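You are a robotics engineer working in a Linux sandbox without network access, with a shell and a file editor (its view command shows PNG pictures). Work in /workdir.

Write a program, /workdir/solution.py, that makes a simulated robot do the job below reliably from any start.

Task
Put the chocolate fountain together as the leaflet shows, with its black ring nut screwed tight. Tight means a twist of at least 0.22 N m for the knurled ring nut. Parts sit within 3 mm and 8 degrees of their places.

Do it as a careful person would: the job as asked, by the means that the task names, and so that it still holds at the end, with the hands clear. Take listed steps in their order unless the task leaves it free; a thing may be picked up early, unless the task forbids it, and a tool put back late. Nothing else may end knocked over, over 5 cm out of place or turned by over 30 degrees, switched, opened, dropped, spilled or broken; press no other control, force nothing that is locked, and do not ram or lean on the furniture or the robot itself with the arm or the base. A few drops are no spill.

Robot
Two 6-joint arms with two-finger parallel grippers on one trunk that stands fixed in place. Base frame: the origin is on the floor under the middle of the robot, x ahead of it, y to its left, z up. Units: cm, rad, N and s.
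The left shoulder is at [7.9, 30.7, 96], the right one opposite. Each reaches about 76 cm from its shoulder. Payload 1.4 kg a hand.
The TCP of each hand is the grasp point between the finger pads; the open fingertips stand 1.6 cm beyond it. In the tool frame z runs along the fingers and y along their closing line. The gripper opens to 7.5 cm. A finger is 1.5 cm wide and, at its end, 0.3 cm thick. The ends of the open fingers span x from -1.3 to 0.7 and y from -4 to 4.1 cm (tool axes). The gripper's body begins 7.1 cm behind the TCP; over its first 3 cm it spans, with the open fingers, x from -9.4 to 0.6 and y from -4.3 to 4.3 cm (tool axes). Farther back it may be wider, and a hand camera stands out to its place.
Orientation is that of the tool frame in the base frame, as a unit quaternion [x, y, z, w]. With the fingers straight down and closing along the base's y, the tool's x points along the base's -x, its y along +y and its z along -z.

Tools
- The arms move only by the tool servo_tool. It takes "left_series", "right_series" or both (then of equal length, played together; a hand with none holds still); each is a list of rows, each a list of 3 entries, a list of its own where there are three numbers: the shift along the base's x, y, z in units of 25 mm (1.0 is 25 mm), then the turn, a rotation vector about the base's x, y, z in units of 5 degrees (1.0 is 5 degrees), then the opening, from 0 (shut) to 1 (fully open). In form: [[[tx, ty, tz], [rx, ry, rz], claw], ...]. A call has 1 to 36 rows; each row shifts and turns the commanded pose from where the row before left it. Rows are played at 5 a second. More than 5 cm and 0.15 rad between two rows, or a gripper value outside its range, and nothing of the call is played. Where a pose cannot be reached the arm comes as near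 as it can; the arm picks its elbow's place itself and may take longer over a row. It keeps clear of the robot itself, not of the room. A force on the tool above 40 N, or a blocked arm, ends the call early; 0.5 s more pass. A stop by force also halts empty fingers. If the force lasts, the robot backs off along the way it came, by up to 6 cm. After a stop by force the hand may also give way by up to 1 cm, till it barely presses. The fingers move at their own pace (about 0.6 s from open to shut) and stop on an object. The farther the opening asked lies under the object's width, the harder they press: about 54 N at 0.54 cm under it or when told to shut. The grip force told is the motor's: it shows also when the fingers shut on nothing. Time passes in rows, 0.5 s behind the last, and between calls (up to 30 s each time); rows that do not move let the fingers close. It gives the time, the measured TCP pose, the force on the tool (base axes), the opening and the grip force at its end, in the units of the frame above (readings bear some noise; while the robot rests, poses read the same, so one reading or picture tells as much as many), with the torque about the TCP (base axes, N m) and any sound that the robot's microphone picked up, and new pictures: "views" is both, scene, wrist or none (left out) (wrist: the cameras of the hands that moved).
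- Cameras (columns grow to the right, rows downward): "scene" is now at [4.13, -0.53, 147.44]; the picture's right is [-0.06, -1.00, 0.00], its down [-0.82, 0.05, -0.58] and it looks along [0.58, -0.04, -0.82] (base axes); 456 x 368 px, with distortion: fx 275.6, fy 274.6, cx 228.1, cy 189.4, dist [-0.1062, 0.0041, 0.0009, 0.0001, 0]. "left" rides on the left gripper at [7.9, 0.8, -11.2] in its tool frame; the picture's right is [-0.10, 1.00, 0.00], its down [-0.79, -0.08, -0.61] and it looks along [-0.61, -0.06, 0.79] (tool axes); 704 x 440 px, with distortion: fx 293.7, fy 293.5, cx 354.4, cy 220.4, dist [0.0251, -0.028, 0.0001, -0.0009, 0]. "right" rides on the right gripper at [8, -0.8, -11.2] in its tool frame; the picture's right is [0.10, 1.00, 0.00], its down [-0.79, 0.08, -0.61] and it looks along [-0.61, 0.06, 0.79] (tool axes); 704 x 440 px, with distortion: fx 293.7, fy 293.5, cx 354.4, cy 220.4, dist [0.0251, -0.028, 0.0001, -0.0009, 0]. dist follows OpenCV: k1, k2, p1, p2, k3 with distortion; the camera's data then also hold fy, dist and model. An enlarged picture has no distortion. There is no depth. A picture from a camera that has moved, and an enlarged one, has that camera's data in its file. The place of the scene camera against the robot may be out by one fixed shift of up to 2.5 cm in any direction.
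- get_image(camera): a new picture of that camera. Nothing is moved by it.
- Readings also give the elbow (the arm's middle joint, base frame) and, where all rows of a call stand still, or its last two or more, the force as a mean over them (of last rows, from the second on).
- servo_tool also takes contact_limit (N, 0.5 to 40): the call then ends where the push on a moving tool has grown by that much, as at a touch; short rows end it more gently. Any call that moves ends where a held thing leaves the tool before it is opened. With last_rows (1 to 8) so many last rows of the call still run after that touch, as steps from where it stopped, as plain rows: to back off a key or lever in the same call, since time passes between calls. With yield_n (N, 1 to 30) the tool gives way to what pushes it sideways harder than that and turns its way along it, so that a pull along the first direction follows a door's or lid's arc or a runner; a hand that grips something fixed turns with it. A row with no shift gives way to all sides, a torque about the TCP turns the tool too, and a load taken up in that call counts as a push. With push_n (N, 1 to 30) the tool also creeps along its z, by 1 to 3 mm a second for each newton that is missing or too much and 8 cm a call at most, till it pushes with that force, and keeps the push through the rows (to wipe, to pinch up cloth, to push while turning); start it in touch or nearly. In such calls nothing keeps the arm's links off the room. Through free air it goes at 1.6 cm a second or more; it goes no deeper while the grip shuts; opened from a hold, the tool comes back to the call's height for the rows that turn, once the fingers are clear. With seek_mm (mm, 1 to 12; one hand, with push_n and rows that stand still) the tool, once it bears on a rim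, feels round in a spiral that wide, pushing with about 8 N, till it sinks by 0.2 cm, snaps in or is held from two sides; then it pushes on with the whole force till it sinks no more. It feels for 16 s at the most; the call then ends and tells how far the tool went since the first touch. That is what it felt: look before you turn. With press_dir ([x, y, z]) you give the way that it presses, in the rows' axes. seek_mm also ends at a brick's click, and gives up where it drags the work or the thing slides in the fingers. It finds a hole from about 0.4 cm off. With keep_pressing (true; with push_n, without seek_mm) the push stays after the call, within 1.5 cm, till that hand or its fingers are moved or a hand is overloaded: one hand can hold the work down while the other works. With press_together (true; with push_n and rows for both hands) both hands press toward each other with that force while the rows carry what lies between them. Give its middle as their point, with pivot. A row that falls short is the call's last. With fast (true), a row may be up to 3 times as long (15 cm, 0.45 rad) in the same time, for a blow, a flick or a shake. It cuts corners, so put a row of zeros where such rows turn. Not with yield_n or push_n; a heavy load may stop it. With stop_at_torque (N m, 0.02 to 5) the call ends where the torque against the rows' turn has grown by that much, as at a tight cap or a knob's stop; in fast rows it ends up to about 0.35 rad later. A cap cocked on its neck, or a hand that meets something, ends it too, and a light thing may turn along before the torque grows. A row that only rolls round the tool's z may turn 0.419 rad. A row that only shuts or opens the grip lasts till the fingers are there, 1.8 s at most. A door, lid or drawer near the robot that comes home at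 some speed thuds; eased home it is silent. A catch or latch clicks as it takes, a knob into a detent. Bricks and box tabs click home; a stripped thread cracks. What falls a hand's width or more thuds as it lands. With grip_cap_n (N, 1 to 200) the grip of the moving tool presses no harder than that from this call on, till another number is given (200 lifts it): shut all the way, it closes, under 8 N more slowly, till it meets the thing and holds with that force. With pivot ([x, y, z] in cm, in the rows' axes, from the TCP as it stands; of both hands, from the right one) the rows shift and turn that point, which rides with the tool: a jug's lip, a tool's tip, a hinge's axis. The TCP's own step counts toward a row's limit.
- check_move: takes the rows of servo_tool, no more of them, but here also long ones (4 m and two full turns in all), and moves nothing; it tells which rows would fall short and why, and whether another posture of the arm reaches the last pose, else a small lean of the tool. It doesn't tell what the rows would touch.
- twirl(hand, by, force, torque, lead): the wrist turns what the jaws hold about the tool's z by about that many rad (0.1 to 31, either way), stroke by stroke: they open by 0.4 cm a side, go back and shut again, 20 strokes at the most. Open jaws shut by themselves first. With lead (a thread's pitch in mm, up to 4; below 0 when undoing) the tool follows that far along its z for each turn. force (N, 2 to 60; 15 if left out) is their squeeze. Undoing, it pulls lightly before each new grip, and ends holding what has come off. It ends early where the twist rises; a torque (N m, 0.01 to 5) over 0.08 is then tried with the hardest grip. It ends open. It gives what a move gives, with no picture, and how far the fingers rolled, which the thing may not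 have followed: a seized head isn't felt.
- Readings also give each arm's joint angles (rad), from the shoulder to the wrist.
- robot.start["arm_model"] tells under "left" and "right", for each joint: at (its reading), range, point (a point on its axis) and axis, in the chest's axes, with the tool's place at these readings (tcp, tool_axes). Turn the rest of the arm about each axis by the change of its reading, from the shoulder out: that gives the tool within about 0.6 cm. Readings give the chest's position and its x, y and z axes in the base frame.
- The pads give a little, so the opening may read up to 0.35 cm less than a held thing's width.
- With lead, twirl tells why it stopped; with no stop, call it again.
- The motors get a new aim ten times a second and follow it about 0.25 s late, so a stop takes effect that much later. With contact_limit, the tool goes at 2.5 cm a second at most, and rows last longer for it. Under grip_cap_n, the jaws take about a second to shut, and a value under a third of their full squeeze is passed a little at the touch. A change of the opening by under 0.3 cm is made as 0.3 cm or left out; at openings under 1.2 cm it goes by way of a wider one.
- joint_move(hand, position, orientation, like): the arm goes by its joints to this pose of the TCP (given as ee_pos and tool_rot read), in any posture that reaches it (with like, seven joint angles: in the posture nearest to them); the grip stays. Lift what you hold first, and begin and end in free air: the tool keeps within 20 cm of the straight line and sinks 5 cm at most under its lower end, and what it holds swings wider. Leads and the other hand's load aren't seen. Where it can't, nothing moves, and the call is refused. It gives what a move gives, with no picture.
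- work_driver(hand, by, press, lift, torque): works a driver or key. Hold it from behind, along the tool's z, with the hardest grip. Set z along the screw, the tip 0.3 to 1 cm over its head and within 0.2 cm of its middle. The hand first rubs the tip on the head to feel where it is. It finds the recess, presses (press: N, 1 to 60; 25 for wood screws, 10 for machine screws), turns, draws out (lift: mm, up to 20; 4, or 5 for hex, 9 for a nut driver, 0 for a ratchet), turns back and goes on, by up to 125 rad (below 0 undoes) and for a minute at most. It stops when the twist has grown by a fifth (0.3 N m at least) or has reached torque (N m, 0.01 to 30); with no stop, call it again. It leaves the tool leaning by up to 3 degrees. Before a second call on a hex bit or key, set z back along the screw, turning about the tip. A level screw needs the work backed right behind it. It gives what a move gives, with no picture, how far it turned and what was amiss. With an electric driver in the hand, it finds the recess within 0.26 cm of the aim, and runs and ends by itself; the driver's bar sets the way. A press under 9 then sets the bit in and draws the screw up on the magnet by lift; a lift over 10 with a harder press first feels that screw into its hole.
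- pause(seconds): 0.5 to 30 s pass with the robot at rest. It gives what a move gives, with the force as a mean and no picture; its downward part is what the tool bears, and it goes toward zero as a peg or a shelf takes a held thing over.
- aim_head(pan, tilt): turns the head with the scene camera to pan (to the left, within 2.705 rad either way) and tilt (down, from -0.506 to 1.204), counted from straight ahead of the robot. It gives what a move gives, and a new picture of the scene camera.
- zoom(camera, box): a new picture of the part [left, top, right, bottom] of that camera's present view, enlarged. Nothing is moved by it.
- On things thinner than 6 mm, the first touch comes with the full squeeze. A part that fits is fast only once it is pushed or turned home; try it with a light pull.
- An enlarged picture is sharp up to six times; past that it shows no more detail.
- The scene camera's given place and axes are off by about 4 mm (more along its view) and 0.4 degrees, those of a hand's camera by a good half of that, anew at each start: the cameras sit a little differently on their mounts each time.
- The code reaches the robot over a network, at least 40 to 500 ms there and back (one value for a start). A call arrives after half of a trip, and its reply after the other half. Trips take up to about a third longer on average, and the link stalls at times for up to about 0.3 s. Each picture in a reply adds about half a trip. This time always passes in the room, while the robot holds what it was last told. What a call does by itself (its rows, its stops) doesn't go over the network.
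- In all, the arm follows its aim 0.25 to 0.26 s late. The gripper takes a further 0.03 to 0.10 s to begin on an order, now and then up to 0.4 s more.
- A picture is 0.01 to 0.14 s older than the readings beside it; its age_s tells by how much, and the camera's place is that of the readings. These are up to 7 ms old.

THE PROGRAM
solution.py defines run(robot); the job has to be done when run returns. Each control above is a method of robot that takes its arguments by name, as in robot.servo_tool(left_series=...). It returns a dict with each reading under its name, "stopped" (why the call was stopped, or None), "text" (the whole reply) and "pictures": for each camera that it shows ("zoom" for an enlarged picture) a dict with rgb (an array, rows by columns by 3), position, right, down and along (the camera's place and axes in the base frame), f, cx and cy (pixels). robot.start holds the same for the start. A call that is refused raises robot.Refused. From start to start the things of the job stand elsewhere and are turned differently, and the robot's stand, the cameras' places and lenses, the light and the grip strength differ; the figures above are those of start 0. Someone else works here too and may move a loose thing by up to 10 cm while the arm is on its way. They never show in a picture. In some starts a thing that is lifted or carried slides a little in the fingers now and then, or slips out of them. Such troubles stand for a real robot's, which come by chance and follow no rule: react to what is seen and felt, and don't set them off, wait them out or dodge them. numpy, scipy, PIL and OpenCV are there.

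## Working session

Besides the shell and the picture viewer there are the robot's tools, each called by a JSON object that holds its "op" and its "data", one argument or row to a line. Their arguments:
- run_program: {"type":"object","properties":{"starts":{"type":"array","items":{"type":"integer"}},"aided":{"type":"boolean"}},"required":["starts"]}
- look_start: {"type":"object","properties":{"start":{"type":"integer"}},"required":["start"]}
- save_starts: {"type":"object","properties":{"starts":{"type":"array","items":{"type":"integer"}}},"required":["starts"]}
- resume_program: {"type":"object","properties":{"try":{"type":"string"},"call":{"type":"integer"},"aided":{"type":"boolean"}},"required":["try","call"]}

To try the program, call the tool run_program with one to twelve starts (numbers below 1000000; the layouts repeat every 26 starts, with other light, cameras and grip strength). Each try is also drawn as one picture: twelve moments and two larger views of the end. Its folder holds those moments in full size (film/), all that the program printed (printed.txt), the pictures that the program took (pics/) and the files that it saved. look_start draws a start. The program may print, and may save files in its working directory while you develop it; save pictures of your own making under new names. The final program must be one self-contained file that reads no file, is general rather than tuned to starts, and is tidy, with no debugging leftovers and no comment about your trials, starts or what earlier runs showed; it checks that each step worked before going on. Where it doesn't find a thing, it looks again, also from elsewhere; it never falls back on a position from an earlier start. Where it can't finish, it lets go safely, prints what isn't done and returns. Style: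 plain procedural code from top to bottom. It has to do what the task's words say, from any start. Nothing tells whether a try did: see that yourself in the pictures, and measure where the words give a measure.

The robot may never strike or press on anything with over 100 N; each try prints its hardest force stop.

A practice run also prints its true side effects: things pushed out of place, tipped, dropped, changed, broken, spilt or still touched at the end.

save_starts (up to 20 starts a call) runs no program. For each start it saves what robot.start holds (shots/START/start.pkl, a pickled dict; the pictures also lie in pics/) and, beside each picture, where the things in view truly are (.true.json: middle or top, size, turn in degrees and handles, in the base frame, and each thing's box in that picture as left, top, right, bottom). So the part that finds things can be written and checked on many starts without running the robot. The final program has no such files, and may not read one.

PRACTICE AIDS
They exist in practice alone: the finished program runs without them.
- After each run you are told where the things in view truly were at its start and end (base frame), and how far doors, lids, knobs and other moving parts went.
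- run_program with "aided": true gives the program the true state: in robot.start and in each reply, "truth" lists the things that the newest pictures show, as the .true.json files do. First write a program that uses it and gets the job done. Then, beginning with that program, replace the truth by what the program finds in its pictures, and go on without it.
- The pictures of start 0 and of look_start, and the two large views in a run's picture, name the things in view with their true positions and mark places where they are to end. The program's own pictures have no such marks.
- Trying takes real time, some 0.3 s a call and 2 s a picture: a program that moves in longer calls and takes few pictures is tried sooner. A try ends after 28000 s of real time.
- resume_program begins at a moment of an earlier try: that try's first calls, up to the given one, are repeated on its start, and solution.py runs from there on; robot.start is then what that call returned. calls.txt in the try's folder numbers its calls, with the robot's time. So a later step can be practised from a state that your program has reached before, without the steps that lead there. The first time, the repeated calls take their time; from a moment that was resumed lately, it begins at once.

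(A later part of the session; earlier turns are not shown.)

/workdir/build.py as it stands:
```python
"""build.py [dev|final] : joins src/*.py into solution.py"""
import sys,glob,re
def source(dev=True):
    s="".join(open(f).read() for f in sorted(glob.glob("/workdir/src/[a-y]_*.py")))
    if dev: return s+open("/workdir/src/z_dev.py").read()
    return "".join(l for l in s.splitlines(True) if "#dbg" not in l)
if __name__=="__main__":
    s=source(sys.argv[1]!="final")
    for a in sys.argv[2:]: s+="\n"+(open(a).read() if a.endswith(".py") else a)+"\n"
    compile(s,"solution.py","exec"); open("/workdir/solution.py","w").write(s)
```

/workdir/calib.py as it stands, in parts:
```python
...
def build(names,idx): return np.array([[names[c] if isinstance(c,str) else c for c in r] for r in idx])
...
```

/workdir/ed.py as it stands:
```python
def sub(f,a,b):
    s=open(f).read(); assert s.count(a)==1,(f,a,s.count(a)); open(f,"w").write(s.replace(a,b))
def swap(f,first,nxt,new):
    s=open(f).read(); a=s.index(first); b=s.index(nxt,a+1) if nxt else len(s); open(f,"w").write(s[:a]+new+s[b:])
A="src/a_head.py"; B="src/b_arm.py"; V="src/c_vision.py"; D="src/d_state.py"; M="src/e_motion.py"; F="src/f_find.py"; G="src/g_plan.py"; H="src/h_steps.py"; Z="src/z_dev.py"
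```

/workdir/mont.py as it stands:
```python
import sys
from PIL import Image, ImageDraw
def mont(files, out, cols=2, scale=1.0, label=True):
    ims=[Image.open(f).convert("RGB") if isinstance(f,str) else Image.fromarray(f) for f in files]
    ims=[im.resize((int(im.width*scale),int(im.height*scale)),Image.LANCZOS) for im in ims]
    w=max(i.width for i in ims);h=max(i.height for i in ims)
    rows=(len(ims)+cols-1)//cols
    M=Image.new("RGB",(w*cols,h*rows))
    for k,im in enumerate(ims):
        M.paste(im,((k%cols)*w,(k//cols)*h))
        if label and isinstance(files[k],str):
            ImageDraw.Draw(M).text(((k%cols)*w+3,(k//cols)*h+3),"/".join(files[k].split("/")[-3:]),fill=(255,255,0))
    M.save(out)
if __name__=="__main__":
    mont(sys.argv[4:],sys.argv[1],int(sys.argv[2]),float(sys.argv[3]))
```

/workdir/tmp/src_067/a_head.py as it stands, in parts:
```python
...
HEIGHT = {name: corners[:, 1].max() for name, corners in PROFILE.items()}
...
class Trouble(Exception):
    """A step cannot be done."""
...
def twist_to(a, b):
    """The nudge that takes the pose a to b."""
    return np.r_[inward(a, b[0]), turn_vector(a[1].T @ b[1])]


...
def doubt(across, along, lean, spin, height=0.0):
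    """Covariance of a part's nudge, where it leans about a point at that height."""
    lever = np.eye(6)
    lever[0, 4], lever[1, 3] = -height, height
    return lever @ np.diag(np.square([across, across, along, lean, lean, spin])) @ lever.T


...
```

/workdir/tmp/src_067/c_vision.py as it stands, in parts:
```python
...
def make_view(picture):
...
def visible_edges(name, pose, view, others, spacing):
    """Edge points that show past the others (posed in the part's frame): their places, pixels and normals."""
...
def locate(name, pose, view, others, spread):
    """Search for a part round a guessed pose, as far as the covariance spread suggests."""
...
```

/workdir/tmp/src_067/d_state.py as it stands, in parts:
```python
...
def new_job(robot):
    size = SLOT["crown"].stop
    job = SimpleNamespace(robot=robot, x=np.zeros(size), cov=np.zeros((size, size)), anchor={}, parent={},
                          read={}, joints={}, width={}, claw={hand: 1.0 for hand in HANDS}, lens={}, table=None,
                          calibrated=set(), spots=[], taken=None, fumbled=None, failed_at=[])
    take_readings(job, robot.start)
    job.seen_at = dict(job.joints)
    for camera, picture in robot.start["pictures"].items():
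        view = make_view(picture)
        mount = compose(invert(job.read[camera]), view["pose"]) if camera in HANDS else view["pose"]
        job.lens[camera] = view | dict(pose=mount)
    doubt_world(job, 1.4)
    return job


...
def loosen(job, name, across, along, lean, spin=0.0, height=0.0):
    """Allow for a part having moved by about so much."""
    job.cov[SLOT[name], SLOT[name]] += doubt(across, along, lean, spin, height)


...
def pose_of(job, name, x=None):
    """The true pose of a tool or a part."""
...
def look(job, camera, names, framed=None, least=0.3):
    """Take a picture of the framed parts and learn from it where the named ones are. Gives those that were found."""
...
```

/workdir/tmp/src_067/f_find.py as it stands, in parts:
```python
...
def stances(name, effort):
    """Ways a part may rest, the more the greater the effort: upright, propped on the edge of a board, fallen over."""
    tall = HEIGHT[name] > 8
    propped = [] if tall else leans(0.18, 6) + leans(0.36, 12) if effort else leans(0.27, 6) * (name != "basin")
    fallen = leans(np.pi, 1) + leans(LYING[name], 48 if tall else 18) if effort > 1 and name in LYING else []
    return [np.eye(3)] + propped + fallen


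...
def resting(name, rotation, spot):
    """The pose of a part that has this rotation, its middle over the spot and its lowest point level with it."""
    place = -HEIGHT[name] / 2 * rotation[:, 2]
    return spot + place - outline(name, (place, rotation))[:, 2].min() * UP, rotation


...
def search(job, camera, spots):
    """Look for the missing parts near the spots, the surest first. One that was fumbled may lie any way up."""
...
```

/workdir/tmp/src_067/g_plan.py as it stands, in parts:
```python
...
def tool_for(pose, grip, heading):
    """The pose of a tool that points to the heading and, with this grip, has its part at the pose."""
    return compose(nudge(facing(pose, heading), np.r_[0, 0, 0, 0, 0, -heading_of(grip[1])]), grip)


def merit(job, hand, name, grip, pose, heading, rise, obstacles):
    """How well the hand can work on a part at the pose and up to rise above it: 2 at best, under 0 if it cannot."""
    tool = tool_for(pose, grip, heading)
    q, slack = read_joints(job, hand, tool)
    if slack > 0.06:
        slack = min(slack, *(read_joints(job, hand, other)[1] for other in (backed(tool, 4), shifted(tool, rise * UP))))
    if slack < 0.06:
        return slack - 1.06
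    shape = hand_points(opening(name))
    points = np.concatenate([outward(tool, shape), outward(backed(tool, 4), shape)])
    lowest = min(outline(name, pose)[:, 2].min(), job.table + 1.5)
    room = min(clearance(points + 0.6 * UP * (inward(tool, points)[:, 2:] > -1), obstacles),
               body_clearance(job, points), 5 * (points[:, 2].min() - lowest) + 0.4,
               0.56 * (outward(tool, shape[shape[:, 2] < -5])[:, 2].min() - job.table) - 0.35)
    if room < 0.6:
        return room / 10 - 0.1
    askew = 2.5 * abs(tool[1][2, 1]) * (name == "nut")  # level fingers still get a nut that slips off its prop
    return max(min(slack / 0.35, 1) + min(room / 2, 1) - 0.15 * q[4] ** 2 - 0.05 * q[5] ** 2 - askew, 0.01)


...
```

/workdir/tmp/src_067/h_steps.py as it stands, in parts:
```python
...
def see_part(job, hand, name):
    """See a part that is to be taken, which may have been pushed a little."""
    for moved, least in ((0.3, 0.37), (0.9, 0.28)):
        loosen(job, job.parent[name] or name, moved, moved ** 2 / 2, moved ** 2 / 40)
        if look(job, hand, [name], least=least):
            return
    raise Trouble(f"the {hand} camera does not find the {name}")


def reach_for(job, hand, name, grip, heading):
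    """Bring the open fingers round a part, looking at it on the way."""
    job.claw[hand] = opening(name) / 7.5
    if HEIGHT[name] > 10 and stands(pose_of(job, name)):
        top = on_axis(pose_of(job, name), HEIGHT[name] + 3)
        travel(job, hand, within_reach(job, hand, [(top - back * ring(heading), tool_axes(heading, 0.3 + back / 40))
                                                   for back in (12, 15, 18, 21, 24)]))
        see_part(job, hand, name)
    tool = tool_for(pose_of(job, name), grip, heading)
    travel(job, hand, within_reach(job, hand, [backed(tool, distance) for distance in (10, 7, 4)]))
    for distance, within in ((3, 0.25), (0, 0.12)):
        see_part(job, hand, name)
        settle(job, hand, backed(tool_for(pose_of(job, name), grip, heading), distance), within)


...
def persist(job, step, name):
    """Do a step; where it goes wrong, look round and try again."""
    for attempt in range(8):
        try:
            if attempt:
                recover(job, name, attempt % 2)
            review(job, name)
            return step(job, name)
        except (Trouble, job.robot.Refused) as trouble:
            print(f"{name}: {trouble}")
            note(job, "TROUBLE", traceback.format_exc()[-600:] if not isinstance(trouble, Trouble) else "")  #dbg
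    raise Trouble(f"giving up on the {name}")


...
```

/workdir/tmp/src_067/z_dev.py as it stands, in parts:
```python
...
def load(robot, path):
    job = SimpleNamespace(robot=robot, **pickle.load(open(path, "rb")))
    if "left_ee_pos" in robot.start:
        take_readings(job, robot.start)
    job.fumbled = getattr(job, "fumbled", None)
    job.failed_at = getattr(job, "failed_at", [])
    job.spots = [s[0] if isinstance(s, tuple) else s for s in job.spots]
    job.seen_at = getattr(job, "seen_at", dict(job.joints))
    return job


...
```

{"op": "run_program", "data": {
  "starts": [180,181,182,183,184,185,186,187,188,189,190,191]
}}

```text
start 180: the program ran to its end; ended at 983 s after 612 calls; force stops 0; side effects: none; picture: runs/067_start180/film.png
truly, at the start (base frame, cm): fountain base middle [51.4, 15.1, 78.3], turned 50.0 degrees; fountain basin middle [56.4, 52.7, 76.7], turned 73.0 degrees; fountain auger middle [50.4, -19.8, 82.8], turned -88.0 degrees; fountain column middle [62.4, -19.1, 83.1], turned 165.0 degrees; large fountain tier middle [56.0, -7.1, 77.1], turned -88.0 degrees; medium fountain tier middle [33.8, -4.0, 76.9], turned 154.0 degrees; small fountain tier middle [39.3, -22.7, 77.1], turned -84.0 degrees; fountain crown middle [33.4, 56.7, 76.1], turned -48.0 degrees; knurled ring nut middle [40.4, 32.1, 75.4], turned 59.0 degrees; green draining board middle [51.8, 47.6, 74.5], turned -79.0 degrees
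truly, at the end (base frame, cm): fountain base middle [51.4, 15.1, 78.3], turned 49.0 degrees; fountain basin middle [51.2, 15.3, 81.9], turned 21.0 degrees; fountain auger middle [51.2, 15.3, 88.0], turned -67.0 degrees; fountain column middle [51.2, 15.3, 88.3], turned -162.0 degrees; large fountain tier middle [51.2, 15.3, 86.5], turned -69.0 degrees; medium fountain tier middle [51.3, 15.3, 89.7], turned -163.0 degrees; small fountain tier middle [51.2, 15.3, 92.9], turned -44.0 degrees; fountain crown middle [51.1, 15.3, 96.6], turned -142.0 degrees; knurled ring nut middle [51.2, 15.3, 81.4], turned -38.0 degrees
The fountain is together and its nut is tight.

start 181: the program ran to its end; ended at 1022 s after 621 calls; force stops 0; side effects: none; picture: runs/067_start181/film.png
truly, at the start (base frame, cm): fountain base middle [32.8, 10.2, 78.3], turned 147.0 degrees; fountain basin middle [44.0, 49.7, 76.7], turned 107.0 degrees; fountain auger middle [42.6, -25.0, 82.8], turned -90.0 degrees; fountain column middle [66.8, -15.8, 82.1], turned 179.0 degrees; large fountain tier middle [48.6, -12.5, 77.1], turned -90.0 degrees; medium fountain tier middle [30.3, -11.4, 77.1], turned -22.0 degrees; small fountain tier middle [28.4, -25.8, 77.1], turned -141.0 degrees; fountain crown middle [27.9, 49.6, 76.3], turned -139.0 degrees; knurled ring nut middle [45.3, 33.6, 75.8], turned -67.0 degrees; green peg board middle [41.1, -17.5, 75.3], turned -90.0 degrees; green draining board middle [41.6, 38.1, 74.5], turned -80.0 degrees
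truly, at the end (base frame, cm): fountain base middle [32.8, 10.3, 78.3], turned 144.0 degrees; fountain basin middle [32.6, 10.0, 81.9], turned 57.0 degrees; fountain auger middle [32.6, 10.1, 88.0], turned -41.0 degrees; fountain column middle [32.6, 10.1, 88.3], turned -138.0 degrees; large fountain tier middle [32.6, 10.1, 86.5], turned -57.0 degrees; medium fountain tier middle [32.6, 10.1, 89.7], turned -38.0 degrees; small fountain tier middle [32.5, 10.1, 92.9], turned -114.0 degrees; fountain crown middle [32.6, 10.1, 96.6], turned 110.0 degrees; knurled ring nut middle [32.6, 10.1, 81.4], turned -130.0 degrees; green draining board middle [41.6, 38.1, 74.5], turned -80.0 degrees
The fountain is together and its nut is tight.

start 182: the program ran to its end; ended at 1296 s after 721 calls; force stops 0; side effects: none; picture: runs/067_start182/film.png
truly, at the start (base frame, cm): fountain base middle [45.9, -1.3, 78.3], turned -111.0 degrees; fountain basin middle [59.4, 28.8, 76.7], turned -88.0 degrees; fountain auger middle [57.4, -37.9, 82.8], turned -86.0 degrees; fountain column middle [77.2, -35.1, 82.1], turned -124.0 degrees; large fountain tier middle [63.4, -21.5, 77.1], turned -3.0 degrees; medium fountain tier middle [44.2, -26.1, 77.1], turned 12.0 degrees; small fountain tier middle [40.4, -41.6, 76.8], turned 161.0 degrees; fountain crown middle [44.8, 37.3, 76.6], turned 21.0 degrees; knurled ring nut middle [40.1, 20.8, 75.8], turned 113.0 degrees; green peg board middle [55.4, -30.5, 75.3], turned -86.0 degrees; green draining board middle [54.6, 28.7, 74.5], turned -88.0 degrees
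truly, at the end (base frame, cm): fountain base middle [44.6, -0.9, 78.3], turned -130.0 degrees; fountain basin middle [44.9, -1.0, 81.9], turned -149.0 degrees; fountain auger middle [44.8, -1.1, 88.0], turned -10.0 degrees; fountain column middle [44.9, -1.1, 88.3], turned -85.0 degrees; large fountain tier middle [44.9, -1.0, 86.5], turned 49.0 degrees; medium fountain tier middle [44.9, -1.1, 89.7], turned 44.0 degrees; small fountain tier middle [44.9, -1.0, 92.9], turned -86.0 degrees; fountain crown middle [44.9, -1.1, 96.6], turned -29.0 degrees; knurled ring nut middle [44.8, -1.1, 81.4], turned 66.0 degrees
basin: the left camera does not find the basin
The fountain is together and its nut is tight.

start 183: the program ran to its end; ended at 1204 s after 646 calls; force stops 0; side effects: none; picture: runs/067_start183/film.png
truly, at the start (base frame, cm): fountain base middle [49.4, 19.4, 78.3], turned 3.0 degrees; fountain basin middle [49.3, 44.7, 76.7], turned -85.0 degrees; fountain auger middle [45.6, -19.6, 82.8], turned -96.0 degrees; fountain column middle [62.5, -13.4, 82.1], turned 155.0 degrees; large fountain tier middle [53.2, -0.3, 77.1], turned 2.0 degrees; medium fountain tier middle [34.2, -2.6, 77.1], turned -38.0 degrees; small fountain tier middle [33.4, -21.1, 77.1], turned -101.0 degrees; fountain crown middle [31.5, 54.5, 76.6], turned 167.0 degrees; knurled ring nut middle [34.3, 33.0, 75.8], turned 13.0 degrees; green peg board middle [44.8, -12.0, 75.3], turned -96.0 degrees; green draining board middle [44.5, 44.4, 74.5], turned -85.0 degrees
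truly, at the end (base frame, cm): fountain base middle [49.3, 19.4, 78.3], turned 2.0 degrees; fountain basin middle [49.4, 19.8, 81.9], turned -122.0 degrees; fountain auger middle [49.3, 19.7, 88.0], turned -57.0 degrees; fountain column middle [49.3, 19.7, 88.3], turned -166.0 degrees; large fountain tier middle [49.3, 19.7, 86.5], turned 21.0 degrees; medium fountain tier middle [49.3, 19.7, 89.7], turned 9.0 degrees; small fountain tier middle [49.4, 19.7, 92.9], turned -51.0 degrees; fountain crown middle [49.3, 19.7, 96.6], turned 88.0 degrees; knurled ring nut middle [49.3, 19.7, 81.4], turned -23.0 degrees; green draining board middle [44.5, 44.4, 74.5], turned -85.0 degrees
The fountain is together and its nut is tight.

start 184: the program ran to its end; ended at 930 s after 617 calls; force stops 0; side effects: none; picture: runs/067_start184/film.png
truly, at the start (base frame, cm): fountain base middle [49.0, 10.1, 78.3], turned -61.0 degrees; fountain basin middle [59.9, 36.3, 76.7], turned 28.0 degrees; fountain auger middle [56.8, -29.0, 82.8], turned -94.0 degrees; fountain column middle [70.3, -24.3, 83.1], turned -175.0 degrees; large fountain tier middle [66.7, -12.5, 77.1], turned -94.0 degrees; medium fountain tier middle [46.2, -9.8, 77.1], turned 85.0 degrees; small fountain tier middle [39.3, -28.4, 76.9], turned 146.0 degrees; fountain crown middle [40.7, 44.9, 76.6], turned -126.0 degrees; knurled ring nut middle [43.4, 33.1, 75.8], turned 77.0 degrees; green peg board middle [55.8, -21.4, 75.3], turned -94.0 degrees; green draining board middle [56.3, 39.7, 74.5], turned -79.0 degrees
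truly, at the end (base frame, cm): fountain base middle [49.0, 10.1, 78.3], turned -61.0 degrees; fountain basin middle [49.3, 10.1, 81.9], turned -13.0 degrees; fountain auger middle [49.3, 10.2, 88.0], turned -60.0 degrees; fountain column middle [49.3, 10.2, 88.3], turned -136.0 degrees; large fountain tier middle [49.2, 10.2, 86.5], turned -79.0 degrees; medium fountain tier middle [49.3, 10.2, 89.7], turned 103.0 degrees; small fountain tier middle [49.3, 10.2, 92.9], turned -153.0 degrees; fountain crown middle [49.2, 10.2, 96.6], turned -173.0 degrees; knurled ring nut middle [49.3, 10.2, 81.4], turned 42.0 degrees
large tier: something is in the way of the right hand
The fountain is together and its nut is tight.

start 185: the program ran to its end; ended at 1024 s after 625 calls; force stops 0; side effects: none; picture: runs/067_start185/film.png
truly, at the start (base frame, cm): fountain base middle [34.5, 7.3, 78.3], turned 117.0 degrees; fountain basin middle [46.7, 31.0, 76.7], turned -63.0 degrees; fountain auger middle [43.2, -34.1, 82.8], turned -96.0 degrees; fountain column middle [57.7, -7.3, 82.1], turned -168.0 degrees; large fountain tier middle [54.5, -27.6, 77.1], turned 166.0 degrees; medium fountain tier middle [28.0, -15.3, 76.8], turned 11.0 degrees; small fountain tier middle [31.4, -32.7, 77.1], turned 95.0 degrees; fountain crown middle [29.2, 46.9, 76.1], turned 29.0 degrees; knurled ring nut middle [26.9, 26.3, 75.8], turned 129.0 degrees; green peg board middle [42.4, -26.5, 75.3], turned -96.0 degrees; green draining board middle [41.1, 32.5, 74.5], turned -90.0 degrees
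truly, at the end (base frame, cm): fountain base middle [34.6, 7.4, 78.3], turned 115.0 degrees; fountain basin middle [34.3, 7.2, 81.9], turned -98.0 degrees; fountain auger middle [34.3, 7.3, 88.0], turned -5.0 degrees; fountain column middle [34.3, 7.3, 88.3], turned -137.0 degrees; large fountain tier middle [34.4, 7.4, 86.5], turned -138.0 degrees; medium fountain tier middle [34.4, 7.4, 89.7], turned -38.0 degrees; small fountain tier middle [34.4, 7.4, 92.9], turned -146.0 degrees; fountain crown middle [34.4, 7.3, 96.6], turned -81.0 degrees; knurled ring nut middle [34.3, 7.3, 81.4], turned 161.0 degrees
The fountain is together and its nut is tight.

start 186: the program ran to its end; ended at 513 s after 328 calls; force stops 0; side effects: none; picture: runs/067_start186/film.png
truly, at the start (base frame, cm): fountain base middle [41.1, -2.2, 78.3], turned -104.0 degrees; fountain basin middle [44.8, 19.2, 76.7], turned -95.0 degrees; fountain auger middle [41.7, -34.8, 82.8], turned -92.0 degrees; fountain column middle [60.9, -34.2, 82.1], turned -152.0 degrees; large fountain tier middle [52.9, -21.1, 77.1], turned -110.0 degrees; medium fountain tier middle [27.1, -21.7, 77.1], turned 145.0 degrees; small fountain tier middle [30.4, -40.4, 76.9], turned 125.0 degrees; fountain crown middle [29.9, 39.3, 76.6], turned -125.0 degrees; knurled ring nut middle [25.9, 17.6, 75.4], turned 43.0 degrees; green peg board middle [40.5, -27.3, 75.3], turned -92.0 degrees; green draining board middle [42.5, 27.5, 74.5], turned -95.0 degrees
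truly, at the end (base frame, cm): fountain base middle [41.1, -2.2, 78.3], turned -104.0 degrees; fountain basin middle [41.5, -2.4, 81.9], turned -110.0 degrees; fountain auger middle [41.7, -34.8, 82.8], turned -92.0 degrees; fountain column middle [60.9, -34.2, 82.1], turned -152.0 degrees; large fountain tier middle [52.9, -21.1, 77.1], turned -110.0 degrees; medium fountain tier middle [27.1, -21.7, 77.1], turned 145.0 degrees; small fountain tier middle [30.4, -40.4, 76.9], turned 125.0 degrees; fountain crown middle [29.9, 39.3, 76.6], turned -125.0 degrees; knurled ring nut middle [25.9, 17.6, 75.4], turned 43.0 degrees
nut: the left camera does not find the nut
nut: the left camera does not find the nut
nut: the left camera does not find the nut
nut: the left camera does not find the nut
nut: the left camera does not find the nut
nut: the left camera does not find the nut
nut: the left camera does not find the nut
nut: the left camera does not find the nut
Stopped, giving up on the nut. Not done: put the nut on, screw the nut tight, put the auger on, put the column on, put the large tier on, put the medium tier on, put the small tier on, put the crown on, check the finished fountain

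start 187: the program ran to its end; ended at 1138 s after 724 calls; force stops 0; side effects: none; picture: runs/067_start187/film.png
truly, at the start (base frame, cm): fountain base middle [36.4, 16.0, 78.3], turned 84.0 degrees; fountain basin middle [46.9, 46.3, 76.7], turned -11.0 degrees; fountain auger middle [42.6, -20.0, 82.8], turned -90.0 degrees; fountain column middle [59.0, -7.0, 82.1], turned 106.0 degrees; large fountain tier middle [48.6, -7.5, 77.1], turned -90.0 degrees; medium fountain tier middle [28.9, 0.7, 76.8], turned 78.0 degrees; small fountain tier middle [33.5, -23.2, 77.1], turned -78.0 degrees; fountain crown middle [24.8, 49.8, 76.2], turned 84.0 degrees; knurled ring nut middle [27.4, 36.2, 75.7], turned -172.0 degrees; green peg board middle [41.1, -12.5, 75.3], turned -90.0 degrees; green draining board middle [42.2, 42.7, 74.5], turned -84.0 degrees
truly, at the end (base frame, cm): fountain base middle [36.3, 16.0, 78.3], turned 83.0 degrees; fountain basin middle [36.0, 16.0, 81.9], turned -59.0 degrees; fountain auger middle [36.0, 16.0, 88.0], turned -38.0 degrees; fountain column middle [36.0, 16.0, 88.3], turned 128.0 degrees; large fountain tier middle [36.0, 16.1, 86.5], turned -61.0 degrees; medium fountain tier middle [35.9, 16.1, 89.7], turned 61.0 degrees; small fountain tier middle [36.0, 16.0, 92.9], turned -39.0 degrees; fountain crown middle [36.0, 16.0, 96.6], turned -55.0 degrees; knurled ring nut middle [36.0, 16.0, 81.4], turned 85.0 degrees; green draining board middle [42.2, 42.7, 74.5], turned -84.0 degrees
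basin: the left camera does not find the basin
The fountain is together and its nut is tight.

start 188: the program ran to its end; ended at 1356 s after 798 calls; force stops 0; side effects: none; picture: runs/067_start188/film.png
truly, at the start (base frame, cm): fountain base middle [40.2, -1.5, 78.3], turned -61.0 degrees; fountain basin middle [51.2, 32.5, 76.7], turned 137.0 degrees; fountain auger middle [47.6, -35.0, 82.8], turned -90.0 degrees; fountain column middle [74.2, -27.6, 82.1], turned 49.0 degrees; large fountain tier middle [62.0, -14.2, 76.7], turned 90.0 degrees; medium fountain tier middle [46.6, -19.3, 77.1], turned -173.0 degrees; small fountain tier middle [40.3, -31.1, 77.1], turned 87.0 degrees; fountain crown middle [33.3, 32.5, 76.6], turned -161.0 degrees; knurled ring nut middle [32.5, 16.8, 75.4], turned -30.0 degrees; green draining board middle [46.5, 30.2, 74.5], turned -87.0 degrees; green peg board middle [46.1, -27.5, 75.3], turned -90.0 degrees
truly, at the end (base frame, cm): fountain base middle [40.1, -1.5, 78.3], turned -64.0 degrees; fountain basin middle [40.4, -1.4, 81.9], turned 84.0 degrees; fountain auger middle [40.4, -1.3, 88.0], turned -3.0 degrees; fountain column middle [40.4, -1.3, 88.3], turned 77.0 degrees; large fountain tier middle [40.5, -1.3, 86.5], turned 76.0 degrees; medium fountain tier middle [40.4, -1.3, 89.7], turned -151.0 degrees; small fountain tier middle [40.4, -1.3, 92.9], turned 96.0 degrees; fountain crown middle [40.4, -1.4, 96.6], turned 107.0 degrees; knurled ring nut middle [40.4, -1.3, 81.4], turned -14.0 degrees
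nut: the right camera does not find the nut
nut: the fingers missed the nut
medium tier: the right arm was stopped: stopped in row 5 (right hand): the held thing left the tool; the commanded pose is now the measured one
small tier: the right arm was stopped: stopped in row 5 (right hand): the held thing left the tool; the commanded pose is now the measured one
The fountain is together and its nut is tight.

start 189: the program ran to its end; ended at 1154 s after 743 calls; force stops 0; side effects: none; picture: runs/067_start189/film.png
truly, at the start (base frame, cm): fountain base middle [50.3, 20.3, 78.3], turned -14.0 degrees; fountain basin middle [59.5, 47.0, 76.7], turned -169.0 degrees; fountain auger middle [56.1, -13.1, 82.8], turned -87.0 degrees; fountain column middle [64.6, -12.7, 83.1], turned -87.0 degrees; large fountain tier middle [66.2, -0.9, 77.1], turned -150.0 degrees; medium fountain tier middle [40.1, 2.3, 77.0], turned -119.0 degrees; small fountain tier middle [41.1, -11.1, 77.1], turned 101.0 degrees; fountain crown middle [39.7, 61.5, 76.1], turned 50.0 degrees; knurled ring nut middle [41.2, 40.1, 75.8], turned -50.0 degrees; green peg board middle [54.3, -5.7, 75.3], turned -87.0 degrees; green draining board middle [54.1, 48.6, 74.5], turned -83.0 degrees
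truly, at the end (base frame, cm): fountain base middle [50.3, 20.3, 78.3], turned -14.0 degrees; fountain basin middle [50.5, 20.6, 81.9], turned 145.0 degrees; fountain auger middle [50.4, 20.6, 88.0], turned -14.0 degrees; fountain column middle [50.4, 20.6, 88.3], turned -91.0 degrees; large fountain tier middle [50.4, 20.6, 86.5], turned -135.0 degrees; medium fountain tier middle [50.4, 20.6, 89.7], turned -59.0 degrees; small fountain tier middle [50.4, 20.6, 92.9], turned 138.0 degrees; fountain crown middle [50.4, 20.6, 96.6], turned -18.0 degrees; knurled ring nut middle [50.4, 20.6, 81.4], turned -71.0 degrees
The fountain is together and its nut is tight.

start 190: the program ran to its end; ended at 1169 s after 635 calls; force stops 0; side effects: none; picture: runs/067_start190/film.png
truly, at the start (base frame, cm): fountain base middle [48.8, 6.4, 78.3], turned 88.0 degrees; fountain basin middle [53.3, 42.3, 76.7], turned -160.0 degrees; fountain auger middle [44.9, -28.9, 82.8], turned -88.0 degrees; fountain column middle [58.1, -29.0, 83.1], turned -109.0 degrees; large fountain tier middle [59.2, -10.2, 76.7], turned -94.0 degrees; medium fountain tier middle [31.4, -9.7, 76.9], turned -88.0 degrees; small fountain tier middle [37.0, -32.5, 77.1], turned -163.0 degrees; fountain crown middle [34.2, 44.4, 76.2], turned 160.0 degrees; knurled ring nut middle [30.3, 28.8, 75.6], turned 89.0 degrees; green peg board middle [43.1, -21.5, 75.3], turned -88.0 degrees; green draining board middle [47.9, 32.0, 74.5], turned -107.0 degrees
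truly, at the end (base frame, cm): fountain base middle [48.8, 6.5, 78.3], turned 87.0 degrees; fountain basin middle [48.4, 6.5, 81.9], turned 151.0 degrees; fountain auger middle [48.5, 6.5, 88.0], turned -35.0 degrees; fountain column middle [48.5, 6.5, 88.3], turned -52.0 degrees; large fountain tier middle [48.6, 6.5, 86.5], turned -74.0 degrees; medium fountain tier middle [48.5, 6.6, 89.7], turned -129.0 degrees; small fountain tier middle [48.6, 6.6, 92.9], turned -163.0 degrees; fountain crown middle [48.5, 6.5, 96.6], turned 34.0 degrees; knurled ring nut middle [48.5, 6.5, 81.4], turned 173.0 degrees
The fountain is together and its nut is tight.

start 191: the program ran to its end; ended at 1200 s after 696 calls; force stops 0; side effects: none; picture: runs/067_start191/film.png
truly, at the start (base frame, cm): fountain base middle [43.7, 11.8, 78.3], turned 37.0 degrees; fountain basin middle [46.6, 37.7, 76.7], turned -96.0 degrees; fountain auger middle [42.6, -25.0, 82.8], turned -90.0 degrees; fountain column middle [61.6, -18.0, 82.1], turned 99.0 degrees; large fountain tier middle [49.1, -8.4, 77.1], turned -14.0 degrees; medium fountain tier middle [34.3, -12.9, 77.1], turned 8.0 degrees; small fountain tier middle [27.1, -31.7, 76.7], turned 91.0 degrees; fountain crown middle [32.5, 50.8, 76.6], turned -52.0 degrees; knurled ring nut middle [25.0, 33.6, 75.5], turned -36.0 degrees; green draining board middle [41.8, 38.2, 74.5], turned -96.0 degrees; green peg board middle [41.1, -17.5, 75.3], turned -90.0 degrees; leaflet middle [71.3, 12.6, 87.3], turned -88.0 degrees
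truly, at the end (base frame, cm): fountain base middle [43.7, 11.9, 78.3], turned 35.0 degrees; fountain basin middle [43.6, 12.1, 81.9], turned -123.0 degrees; fountain auger middle [43.5, 12.1, 88.0], turned -28.0 degrees; fountain column middle [43.5, 12.2, 88.3], turned 135.0 degrees; large fountain tier middle [43.5, 12.1, 86.5], turned -13.0 degrees; medium fountain tier middle [43.5, 12.1, 89.7], turned 38.0 degrees; small fountain tier middle [43.5, 12.2, 92.9], turned 148.0 degrees; fountain crown middle [43.5, 12.1, 96.6], turned -137.0 degrees; knurled ring nut middle [43.5, 12.2, 81.4], turned -137.0 degrees; green draining board middle [41.8, 38.2, 74.5], turned -96.0 degrees
basin: the left camera does not find the basin
The fountain is together and its nut is tight.
```

```bash
cd /workdir; P=runs/067_start186/pics; python - <<'EOF'
import glob, json, re
for f in sorted(glob.glob("/workdir/runs/067_start186/pics/*_zoom.json"), key=lambda f: int(re.search(r"/(\d+)_zoom", f)[1])):
    d = json.load(open(f))
    if d["position"][2] < 140: print(re.search(r"/(\d+)_zoom", f)[1], d["position"], d["along"], d["f"])
EOF
```

```text
045 [23.35, 14.81, 107.73] [0.5802, -0.6086, -0.5413] 304.2
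051 [20.97, -18.39, 106.27] [0.6225, 0.5622, -0.5444] 357.0
057 [26.08, 21.01, 95.68] [0.7046, -0.5733, -0.4182] 643.0
059 [28.34, 20.04, 89.12] [0.7051, -0.5724, -0.4185] 478.1
067 [28.81, 19.62, 88.8] [0.6893, -0.5673, -0.4506] 427.6
069 [26.63, 1.32, 98.42] [0.5274, -0.738, -0.4209] 442.4
072 [26.63, 1.32, 98.42] [0.5275, -0.738, -0.4208] 445.8
080 [26.44, 1.14, 95.42] [0.53, -0.7344, -0.4238] 445.8
098 [25.36, 2.38, 96.52] [0.5383, -0.7373, -0.4082] 500.5
112 [32.93, 30.34, 90.84] [-0.4651, -0.7476, -0.4741] 736.2
113 [32.93, 30.34, 90.84] [-0.4652, -0.7476, -0.4741] 736.2
143 [22.03, 14.34, 106.16] [0.6191, -0.6236, -0.4774] 410.8
148 [33.24, 30.5, 90.9] [-0.4688, -0.7494, -0.4677] 738.7
149 [33.24, 30.5, 90.9] [-0.4688, -0.7494, -0.4677] 736.2
180 [22.04, 14.43, 106.43] [0.6207, -0.6234, -0.4754] 410.9
185 [33.21, 30.67, 90.86] [-0.4662, -0.7502, -0.4689] 739.0
186 [33.21, 30.67, 90.86] [-0.4663, -0.7502, -0.4689] 736.2
216 [21.97, 14.61, 106.61] [0.6201, -0.6238, -0.4758] 414.0
221 [33.39, 30.39, 91.04] [-0.4641, -0.7475, -0.4752] 739.0
222 [33.39, 30.39, 91.04] [-0.4641, -0.7474, -0.4752] 739.0
252 [22.12, 14.52, 106.46] [0.6197, -0.6245, -0.4753] 414.0
256 [33.02, 30.43, 91.0] [-0.4631, -0.7475, -0.4764] 739.0
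257 [33.02, 30.43, 91.0] [-0.4631, -0.7475, -0.4764] 739.0
287 [22.11, 14.64, 106.33] [0.6205, -0.6208, -0.4792] 415.4
292 [32.99, 30.57, 90.97] [-0.4665, -0.7521, -0.4656] 736.2
293 [32.99, 30.57, 90.97] [-0.4666, -0.7521, -0.4656] 736.2
322 [22.1, 14.46, 106.41] [0.621, -0.6232, -0.4755] 412.9
326 [33.14, 30.36, 90.83] [-0.4696, -0.7516, -0.463] 736.2
327 [33.14, 30.36, 90.83] [-0.4697, -0.7516, -0.463] 736.2
357 [22.04, 14.52, 106.39] [0.6173, -0.6287, -0.473] 414.7
361 [33.13, 30.39, 90.81] [-0.4633, -0.7469, -0.4771] 736.2
362 [33.13, 30.38, 90.81] [-0.4634, -0.7469, -0.477] 736.2
```

```bash
cd /workdir && P=runs/067_start186/pics; ls $P | grep png | awk -F_ '$1>=100 && $1<=112' | tr '\n' ' '; python mont.py tmp/m.png 2 0.8 $P/112_zoom.png $P/148_zoom.png; grep -h "TAKE nut" runs/0[45]*_start{4,30,56,108,134,160}/log.txt 2>/dev/null | head
```

```text
101_zoom.png 102_zoom.png 103_zoom.png 104_zoom.png 105_zoom.png 106_zoom.png 107_zoom.png 108_zoom.png 109_zoom.png 112_zoom.png   132 TAKE nut left tilt 0.14 heading -1.35 [26.3 17.6 76.5]
  118 TAKE nut right tilt 0.54 heading 2.76 [26.8 17.6 76.7]
```

View /workdir/tmp/m.png

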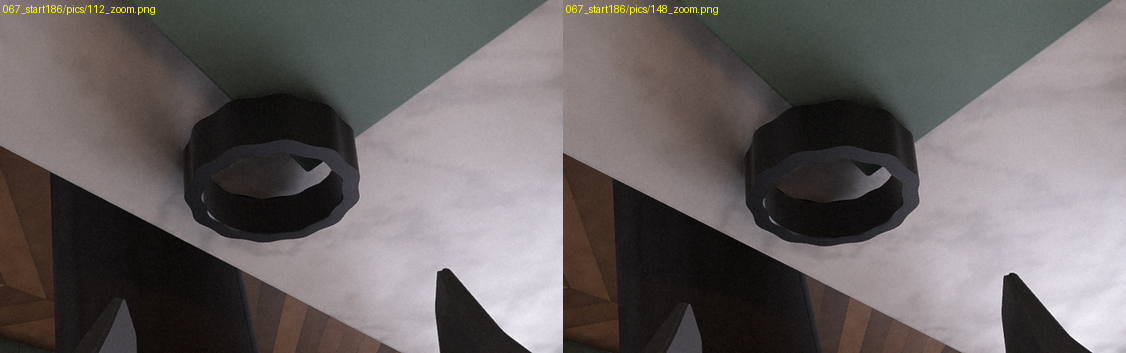

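```bash
cd /workdir && cat > t27.py <<'EOF'
import json, sys, numpy as np, cv2
import build
exec(build.source(False))
from PIL import Image
def pic(path):
    d = json.load(open(path + ".json")); d["rgb"] = np.array(Image.open(path + ".png").convert("RGB")); return d
P = "runs/067_start186/pics/"
ims = []
for n in (103, 112):
    p = pic(P + "%d_zoom" % n); view = make_view(p)
    hits = []
    for rot in stances("nut", 1):
        pose = resting("nut", rot, np.array([25.9, 17.6, 74.3]))
        m = locate("nut", pose, view, {}, doubt(1, 1, 0.1, 1.2, 0.8))
        hits.append(m)
    hits.sort(key=lambda m: -m["score"])
    for m in hits[:3]: print(n, round(m["score"], 2), m["count"], np.round(m["pose"][0], 2), np.round(m["pose"][1][:, 2], 2))
    im = (255 * (p["rgb"][..., ::-1] / 255) ** 0.6).astype(np.uint8).copy()
    for u in visible_edges("nut", hits[0]["pose"], view, {}, 10)[1]:
        cv2.circle(im, (int(u[0] * 16), int(u[1] * 16)), 12, (0, 255, 0), -1, cv2.LINE_AA, 4)
    ims.append(cv2.resize(im, None, fx=440 / im.shape[0], fy=440 / im.shape[0]))
    print(p["rgb"].mean(), np.percentile(p["rgb"], [1, 10, 50, 90, 99]))
cv2.imwrite("tmp/m.png", np.hstack(ims))
EOF
python t27.py
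```

```text
103 0.44 159 [26.22 17.16 77.21] [-0.21 -0.06  0.98]
103 0.44 154 [26.25 17.15 77.22] [-0.23 -0.05  0.97]
103 0.44 156 [26.22 17.16 77.22] [-0.21 -0.06  0.97]
96.54783406236771 [ 22.  37.  87. 155. 165.]
112 0.59 323 [26.85 17.62 75.5 ] [-0.27 -0.05  0.96]
112 0.59 323 [26.85 17.62 75.5 ] [-0.27 -0.05  0.96]
112 0.59 323 [26.85 17.62 75.5 ] [-0.27 -0.05  0.96]
99.09716830351022 [ 11.  19.  91. 186. 224.]
```

View /workdir/tmp/m.png

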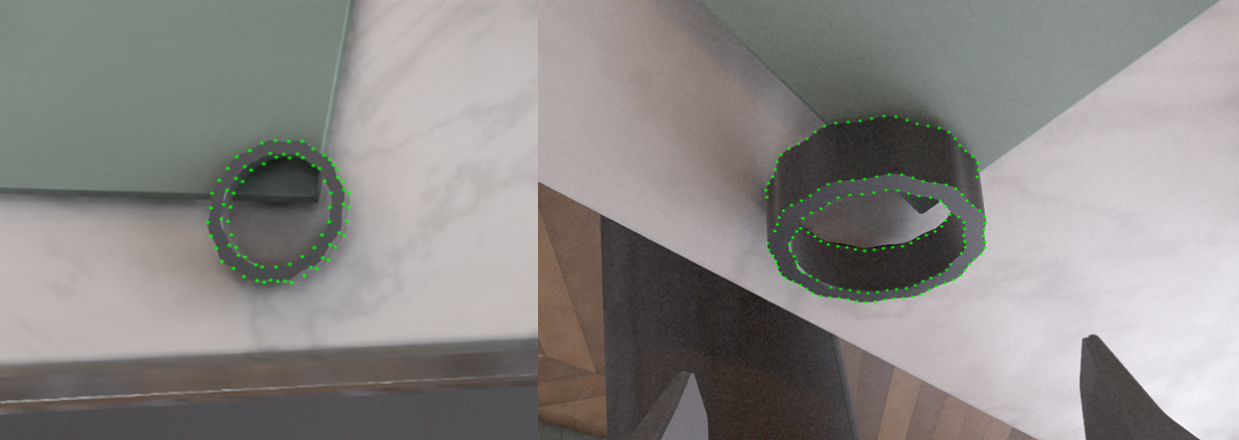

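```bash
cd /workdir && cat > tmp/edit4.py <<'EOF'
exec(open("ed.py").read())
sub(H, '''        if look(job, hand, [name], least=least):
            return
    raise Trouble(f"the {hand} camera does not find''', '''        if look(job, hand, [name], least=least):
            return
        if name == "nut" and job.parent[name] is None:
            loosen(job, name, 0, 0, 0.15, 0.3, HEIGHT[name] / 2)  # from afar its lean and turn are easily misjudged
    raise Trouble(f"the {hand} camera does not find''')
sub(H, '''    reach_for(job, hand, name, grip, heading)
    pose = pose_of(job, name)
''', '''    job.tried.append(tool_for(pose_of(job, name), grip, heading))
    reach_for(job, hand, name, grip, heading)
    pose = pose_of(job, name)
''')
sub(H, '''    for attempt in range(8):
''', '''    job.tried = []
    for attempt in range(8):
''')
sub(D, "failed_at=[])", "failed_at=[], tried=[])")
sub(G, '''    return max(min(slack / 0.35, 1) + min(room / 2, 1) - 0.15 * q[4] ** 2 - 0.05 * q[5] ** 2 - askew, 0.01)''',
'''    ease = min(slack / 0.35, 1) + min(room / 2, 1) - 0.15 * q[4] ** 2 - 0.05 * q[5] ** 2 - askew
    # A part that has to be taken anew is better approached from elsewhere.
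    repeats = sum(np.linalg.norm(twist_to(tool, tried) * (1, 1, 1, 5, 5, 5)) < 3 for tried in job.tried)
    return max(ease, 0.01) * 0.6 ** repeats''')
sub(Z, '''    job.failed_at =''', '''    job.tried = []
    job.failed_at =''')
EOF
python tmp/edit4.py && python build.py dev
```

```text
(no output)
```

{"op": "run_program", "data": {
  "starts": [186,182,184,188],
  "aided": true
}}

```text
start 186: the program ran to its end; ended at 996 s after 626 calls; force stops 0; side effects: none; picture: runs/068_start186/film.png
truly, at the start (base frame, cm): fountain base middle [41.1, -2.2, 78.3], turned -104.0 degrees; fountain basin middle [44.8, 19.2, 76.7], turned -95.0 degrees; fountain auger middle [41.7, -34.8, 82.8], turned -92.0 degrees; fountain column middle [60.9, -34.2, 82.1], turned -152.0 degrees; large fountain tier middle [52.9, -21.1, 77.1], turned -110.0 degrees; medium fountain tier middle [27.1, -21.7, 77.1], turned 145.0 degrees; small fountain tier middle [30.4, -40.4, 76.9], turned 125.0 degrees; fountain crown middle [29.9, 39.3, 76.6], turned -125.0 degrees; knurled ring nut middle [25.9, 17.6, 75.4], turned 43.0 degrees; green peg board middle [40.5, -27.3, 75.3], turned -92.0 degrees; green draining board middle [42.5, 27.5, 74.5], turned -95.0 degrees
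truly, at the end (base frame, cm): fountain base middle [41.1, -2.0, 78.3], turned -107.0 degrees; fountain basin middle [41.4, -2.1, 81.9], turned -113.0 degrees; fountain auger middle [41.4, -2.1, 88.0], turned -47.0 degrees; fountain column middle [41.4, -2.1, 88.3], turned -105.0 degrees; large fountain tier middle [41.4, -2.1, 86.5], turned -83.0 degrees; medium fountain tier middle [41.4, -2.2, 89.7], turned -179.0 degrees; small fountain tier middle [41.4, -2.1, 92.9], turned -118.0 degrees; fountain crown middle [41.4, -2.1, 96.6], turned 103.0 degrees; knurled ring nut middle [41.4, -2.1, 81.4], turned -116.0 degrees
  995 FINAL basin -0.02 nut 0.03 auger 0.01 colum -0.01 large 0.01 mediu -0.04 small -0.03 crown 0.00
The fountain is together and its nut is tight.
sim 995 s, looks 177

start 182: the program ran to its end; ended at 1190 s after 652 calls; force stops 0; side effects: none; picture: runs/068_start182/film.png
truly, at the start (base frame, cm): fountain base middle [45.9, -1.3, 78.3], turned -111.0 degrees; fountain basin middle [59.4, 28.8, 76.7], turned -88.0 degrees; fountain auger middle [57.4, -37.9, 82.8], turned -86.0 degrees; fountain column middle [77.2, -35.1, 82.1], turned -124.0 degrees; large fountain tier middle [63.4, -21.5, 77.1], turned -3.0 degrees; medium fountain tier middle [44.2, -26.1, 77.1], turned 12.0 degrees; small fountain tier middle [40.4, -41.6, 76.8], turned 161.0 degrees; fountain crown middle [44.8, 37.3, 76.6], turned 21.0 degrees; knurled ring nut middle [40.1, 20.8, 75.8], turned 113.0 degrees; green peg board middle [55.4, -30.5, 75.3], turned -86.0 degrees; green draining board middle [54.6, 28.7, 74.5], turned -88.0 degrees
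truly, at the end (base frame, cm): fountain base middle [45.8, -1.1, 78.3], turned -113.0 degrees; fountain basin middle [46.1, -1.2, 81.9], turned -132.0 degrees; fountain auger middle [46.1, -1.2, 88.0], turned 7.0 degrees; fountain column middle [46.1, -1.2, 88.3], turned -85.0 degrees; large fountain tier middle [46.2, -1.2, 86.5], turned 47.0 degrees; medium fountain tier middle [46.2, -1.2, 89.7], turned 48.0 degrees; small fountain tier middle [46.1, -1.2, 92.9], turned -98.0 degrees; fountain crown middle [46.1, -1.2, 96.6], turned -27.0 degrees; knurled ring nut middle [46.1, -1.2, 81.4], turned 83.0 degrees
medium tier: the right camera does not find the medium tier
  905 TROUBLE 
 1187 FINAL basin 0.02 nut 0.02 auger 0.01 colum -0.00 large 0.00 mediu -0.03 small -0.05 crown -0.00
The fountain is together and its nut is tight.
sim 1187 s, looks 189

start 184: the program ran to its end; ended at 922 s after 622 calls; force stops 0; side effects: none; picture: runs/068_start184/film.png
truly, at the start (base frame, cm): fountain base middle [49.0, 10.1, 78.3], turned -61.0 degrees; fountain basin middle [59.9, 36.3, 76.7], turned 28.0 degrees; fountain auger middle [56.8, -29.0, 82.8], turned -94.0 degrees; fountain column middle [70.3, -24.3, 83.1], turned -175.0 degrees; large fountain tier middle [66.7, -12.5, 77.1], turned -94.0 degrees; medium fountain tier middle [46.2, -9.8, 77.1], turned 85.0 degrees; small fountain tier middle [39.3, -28.4, 76.9], turned 146.0 degrees; fountain crown middle [40.7, 44.9, 76.6], turned -126.0 degrees; knurled ring nut middle [43.4, 33.1, 75.8], turned 77.0 degrees; green peg board middle [55.8, -21.4, 75.3], turned -94.0 degrees; green draining board middle [56.3, 39.7, 74.5], turned -79.0 degrees
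truly, at the end (base frame, cm): fountain base middle [49.0, 10.1, 78.3], turned -61.0 degrees; fountain basin middle [49.3, 10.1, 81.9], turned 4.0 degrees; fountain auger middle [49.3, 10.2, 88.0], turned -58.0 degrees; fountain column middle [49.3, 10.2, 88.3], turned -135.0 degrees; large fountain tier middle [49.2, 10.2, 86.5], turned -78.0 degrees; medium fountain tier middle [49.3, 10.2, 89.7], turned 103.0 degrees; small fountain tier middle [49.3, 10.2, 92.9], turned -155.0 degrees; fountain crown middle [49.3, 10.2, 96.6], turned -174.0 degrees; knurled ring nut middle [49.3, 10.2, 81.4], turned 43.0 degrees
large tier: something is in the way of the right hand
  662 TROUBLE 
  920 FINAL basin -0.01 nut 0.02 auger 0.02 colum -0.01 large 0.01 mediu -0.02 small -0.02 crown -0.00
The fountain is together and its nut is tight.
sim 920 s, looks 181

start 188: the program ran to its end; ended at 1109 s after 675 calls; force stops 0; side effects: none; picture: runs/068_start188/film.png
truly, at the start (base frame, cm): fountain base middle [40.2, -1.5, 78.3], turned -61.0 degrees; fountain basin middle [51.2, 32.5, 76.7], turned 137.0 degrees; fountain auger middle [47.6, -35.0, 82.8], turned -90.0 degrees; fountain column middle [74.2, -27.6, 82.1], turned 49.0 degrees; large fountain tier middle [62.0, -14.2, 76.7], turned 90.0 degrees; medium fountain tier middle [46.6, -19.3, 77.1], turned -173.0 degrees; small fountain tier middle [40.3, -31.1, 77.1], turned 87.0 degrees; fountain crown middle [33.3, 32.5, 76.6], turned -161.0 degrees; knurled ring nut middle [32.5, 16.8, 75.4], turned -30.0 degrees; green draining board middle [46.5, 30.2, 74.5], turned -87.0 degrees; green peg board middle [46.1, -27.5, 75.3], turned -90.0 degrees
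truly, at the end (base frame, cm): fountain base middle [40.3, -1.5, 78.3], turned -62.0 degrees; fountain basin middle [40.5, -1.4, 81.9], turned 116.0 degrees; fountain auger middle [40.5, -1.3, 88.0], turned -6.0 degrees; fountain column middle [40.5, -1.3, 88.3], turned 87.0 degrees; large fountain tier middle [40.6, -1.3, 86.5], turned 80.0 degrees; medium fountain tier middle [40.6, -1.3, 89.7], turned -149.0 degrees; small fountain tier middle [40.5, -1.3, 92.9], turned 162.0 degrees; fountain crown middle [40.5, -1.4, 96.6], turned 106.0 degrees; knurled ring nut middle [40.5, -1.3, 81.4], turned -46.0 degrees
basin: the left arm was stopped: stopped in row 12 (left hand): the held thing left the tool; the commanded pose is now the measured one
   91 TROUBLE 
 1107 FINAL basin -0.02 nut 0.02 auger 0.01 colum 0.00 large -0.00 mediu -0.02 small -0.02 crown 0.00
The fountain is together and its nut is tight.
sim 1107 s, looks 188
```

```bash
cd /workdir; ls; wc -l src/*; grep -n "" runs/068_start184/log.txt | awk -F'[ :]+' '1' | sed -n 1,400p | grep -n -i "way of" 
```

```text
__pycache__
build.py
calib.py
calib2.py
dev.py
dv.py
e1.py
e10.py
e11.py
e12.py
e13.py
e14.py
e15.py
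e16.py
e17.py
e18.py
e19.py
e2.py
e20.py
e3.py
e4.py
e5.py
e6.py
e7.py
e8.py
e9.py
ed.py
kin.py
lay.py
mont.py
p1.py
p2.py
p3.py
p4.py
p5.py
p6.py
pics
pv.py
q1.py
q2.py
q3.py
q4.py
q5.py
q6.py
q7.py
q8.py
rs.py
runs
shapes0.py
shapes1.py
shots
solution.py
src
st.py
start0
t1.py
t10.py
t11.py
t12.py
t13.py
t14.py
t15.py
t16.py
t17.py
t18.py
t19.py
t19b.py
t2.py
t20.py
t21.py
t22.py
t23.py
t24.py
t25.py
t26.py
t27.py
t3.py
t4.py
t5.py
t6.py
t7.py
t8.py
t9.py
tmp
vis.py
  139 src/a_head.py
   68 src/b_arm.py
  248 src/c_vision.py
  235 src/d_state.py
  173 src/e_motion.py
  211 src/f_find.py
  141 src/g_plan.py
  526 src/h_steps.py
  109 src/z_dev.py
 1850 total
```

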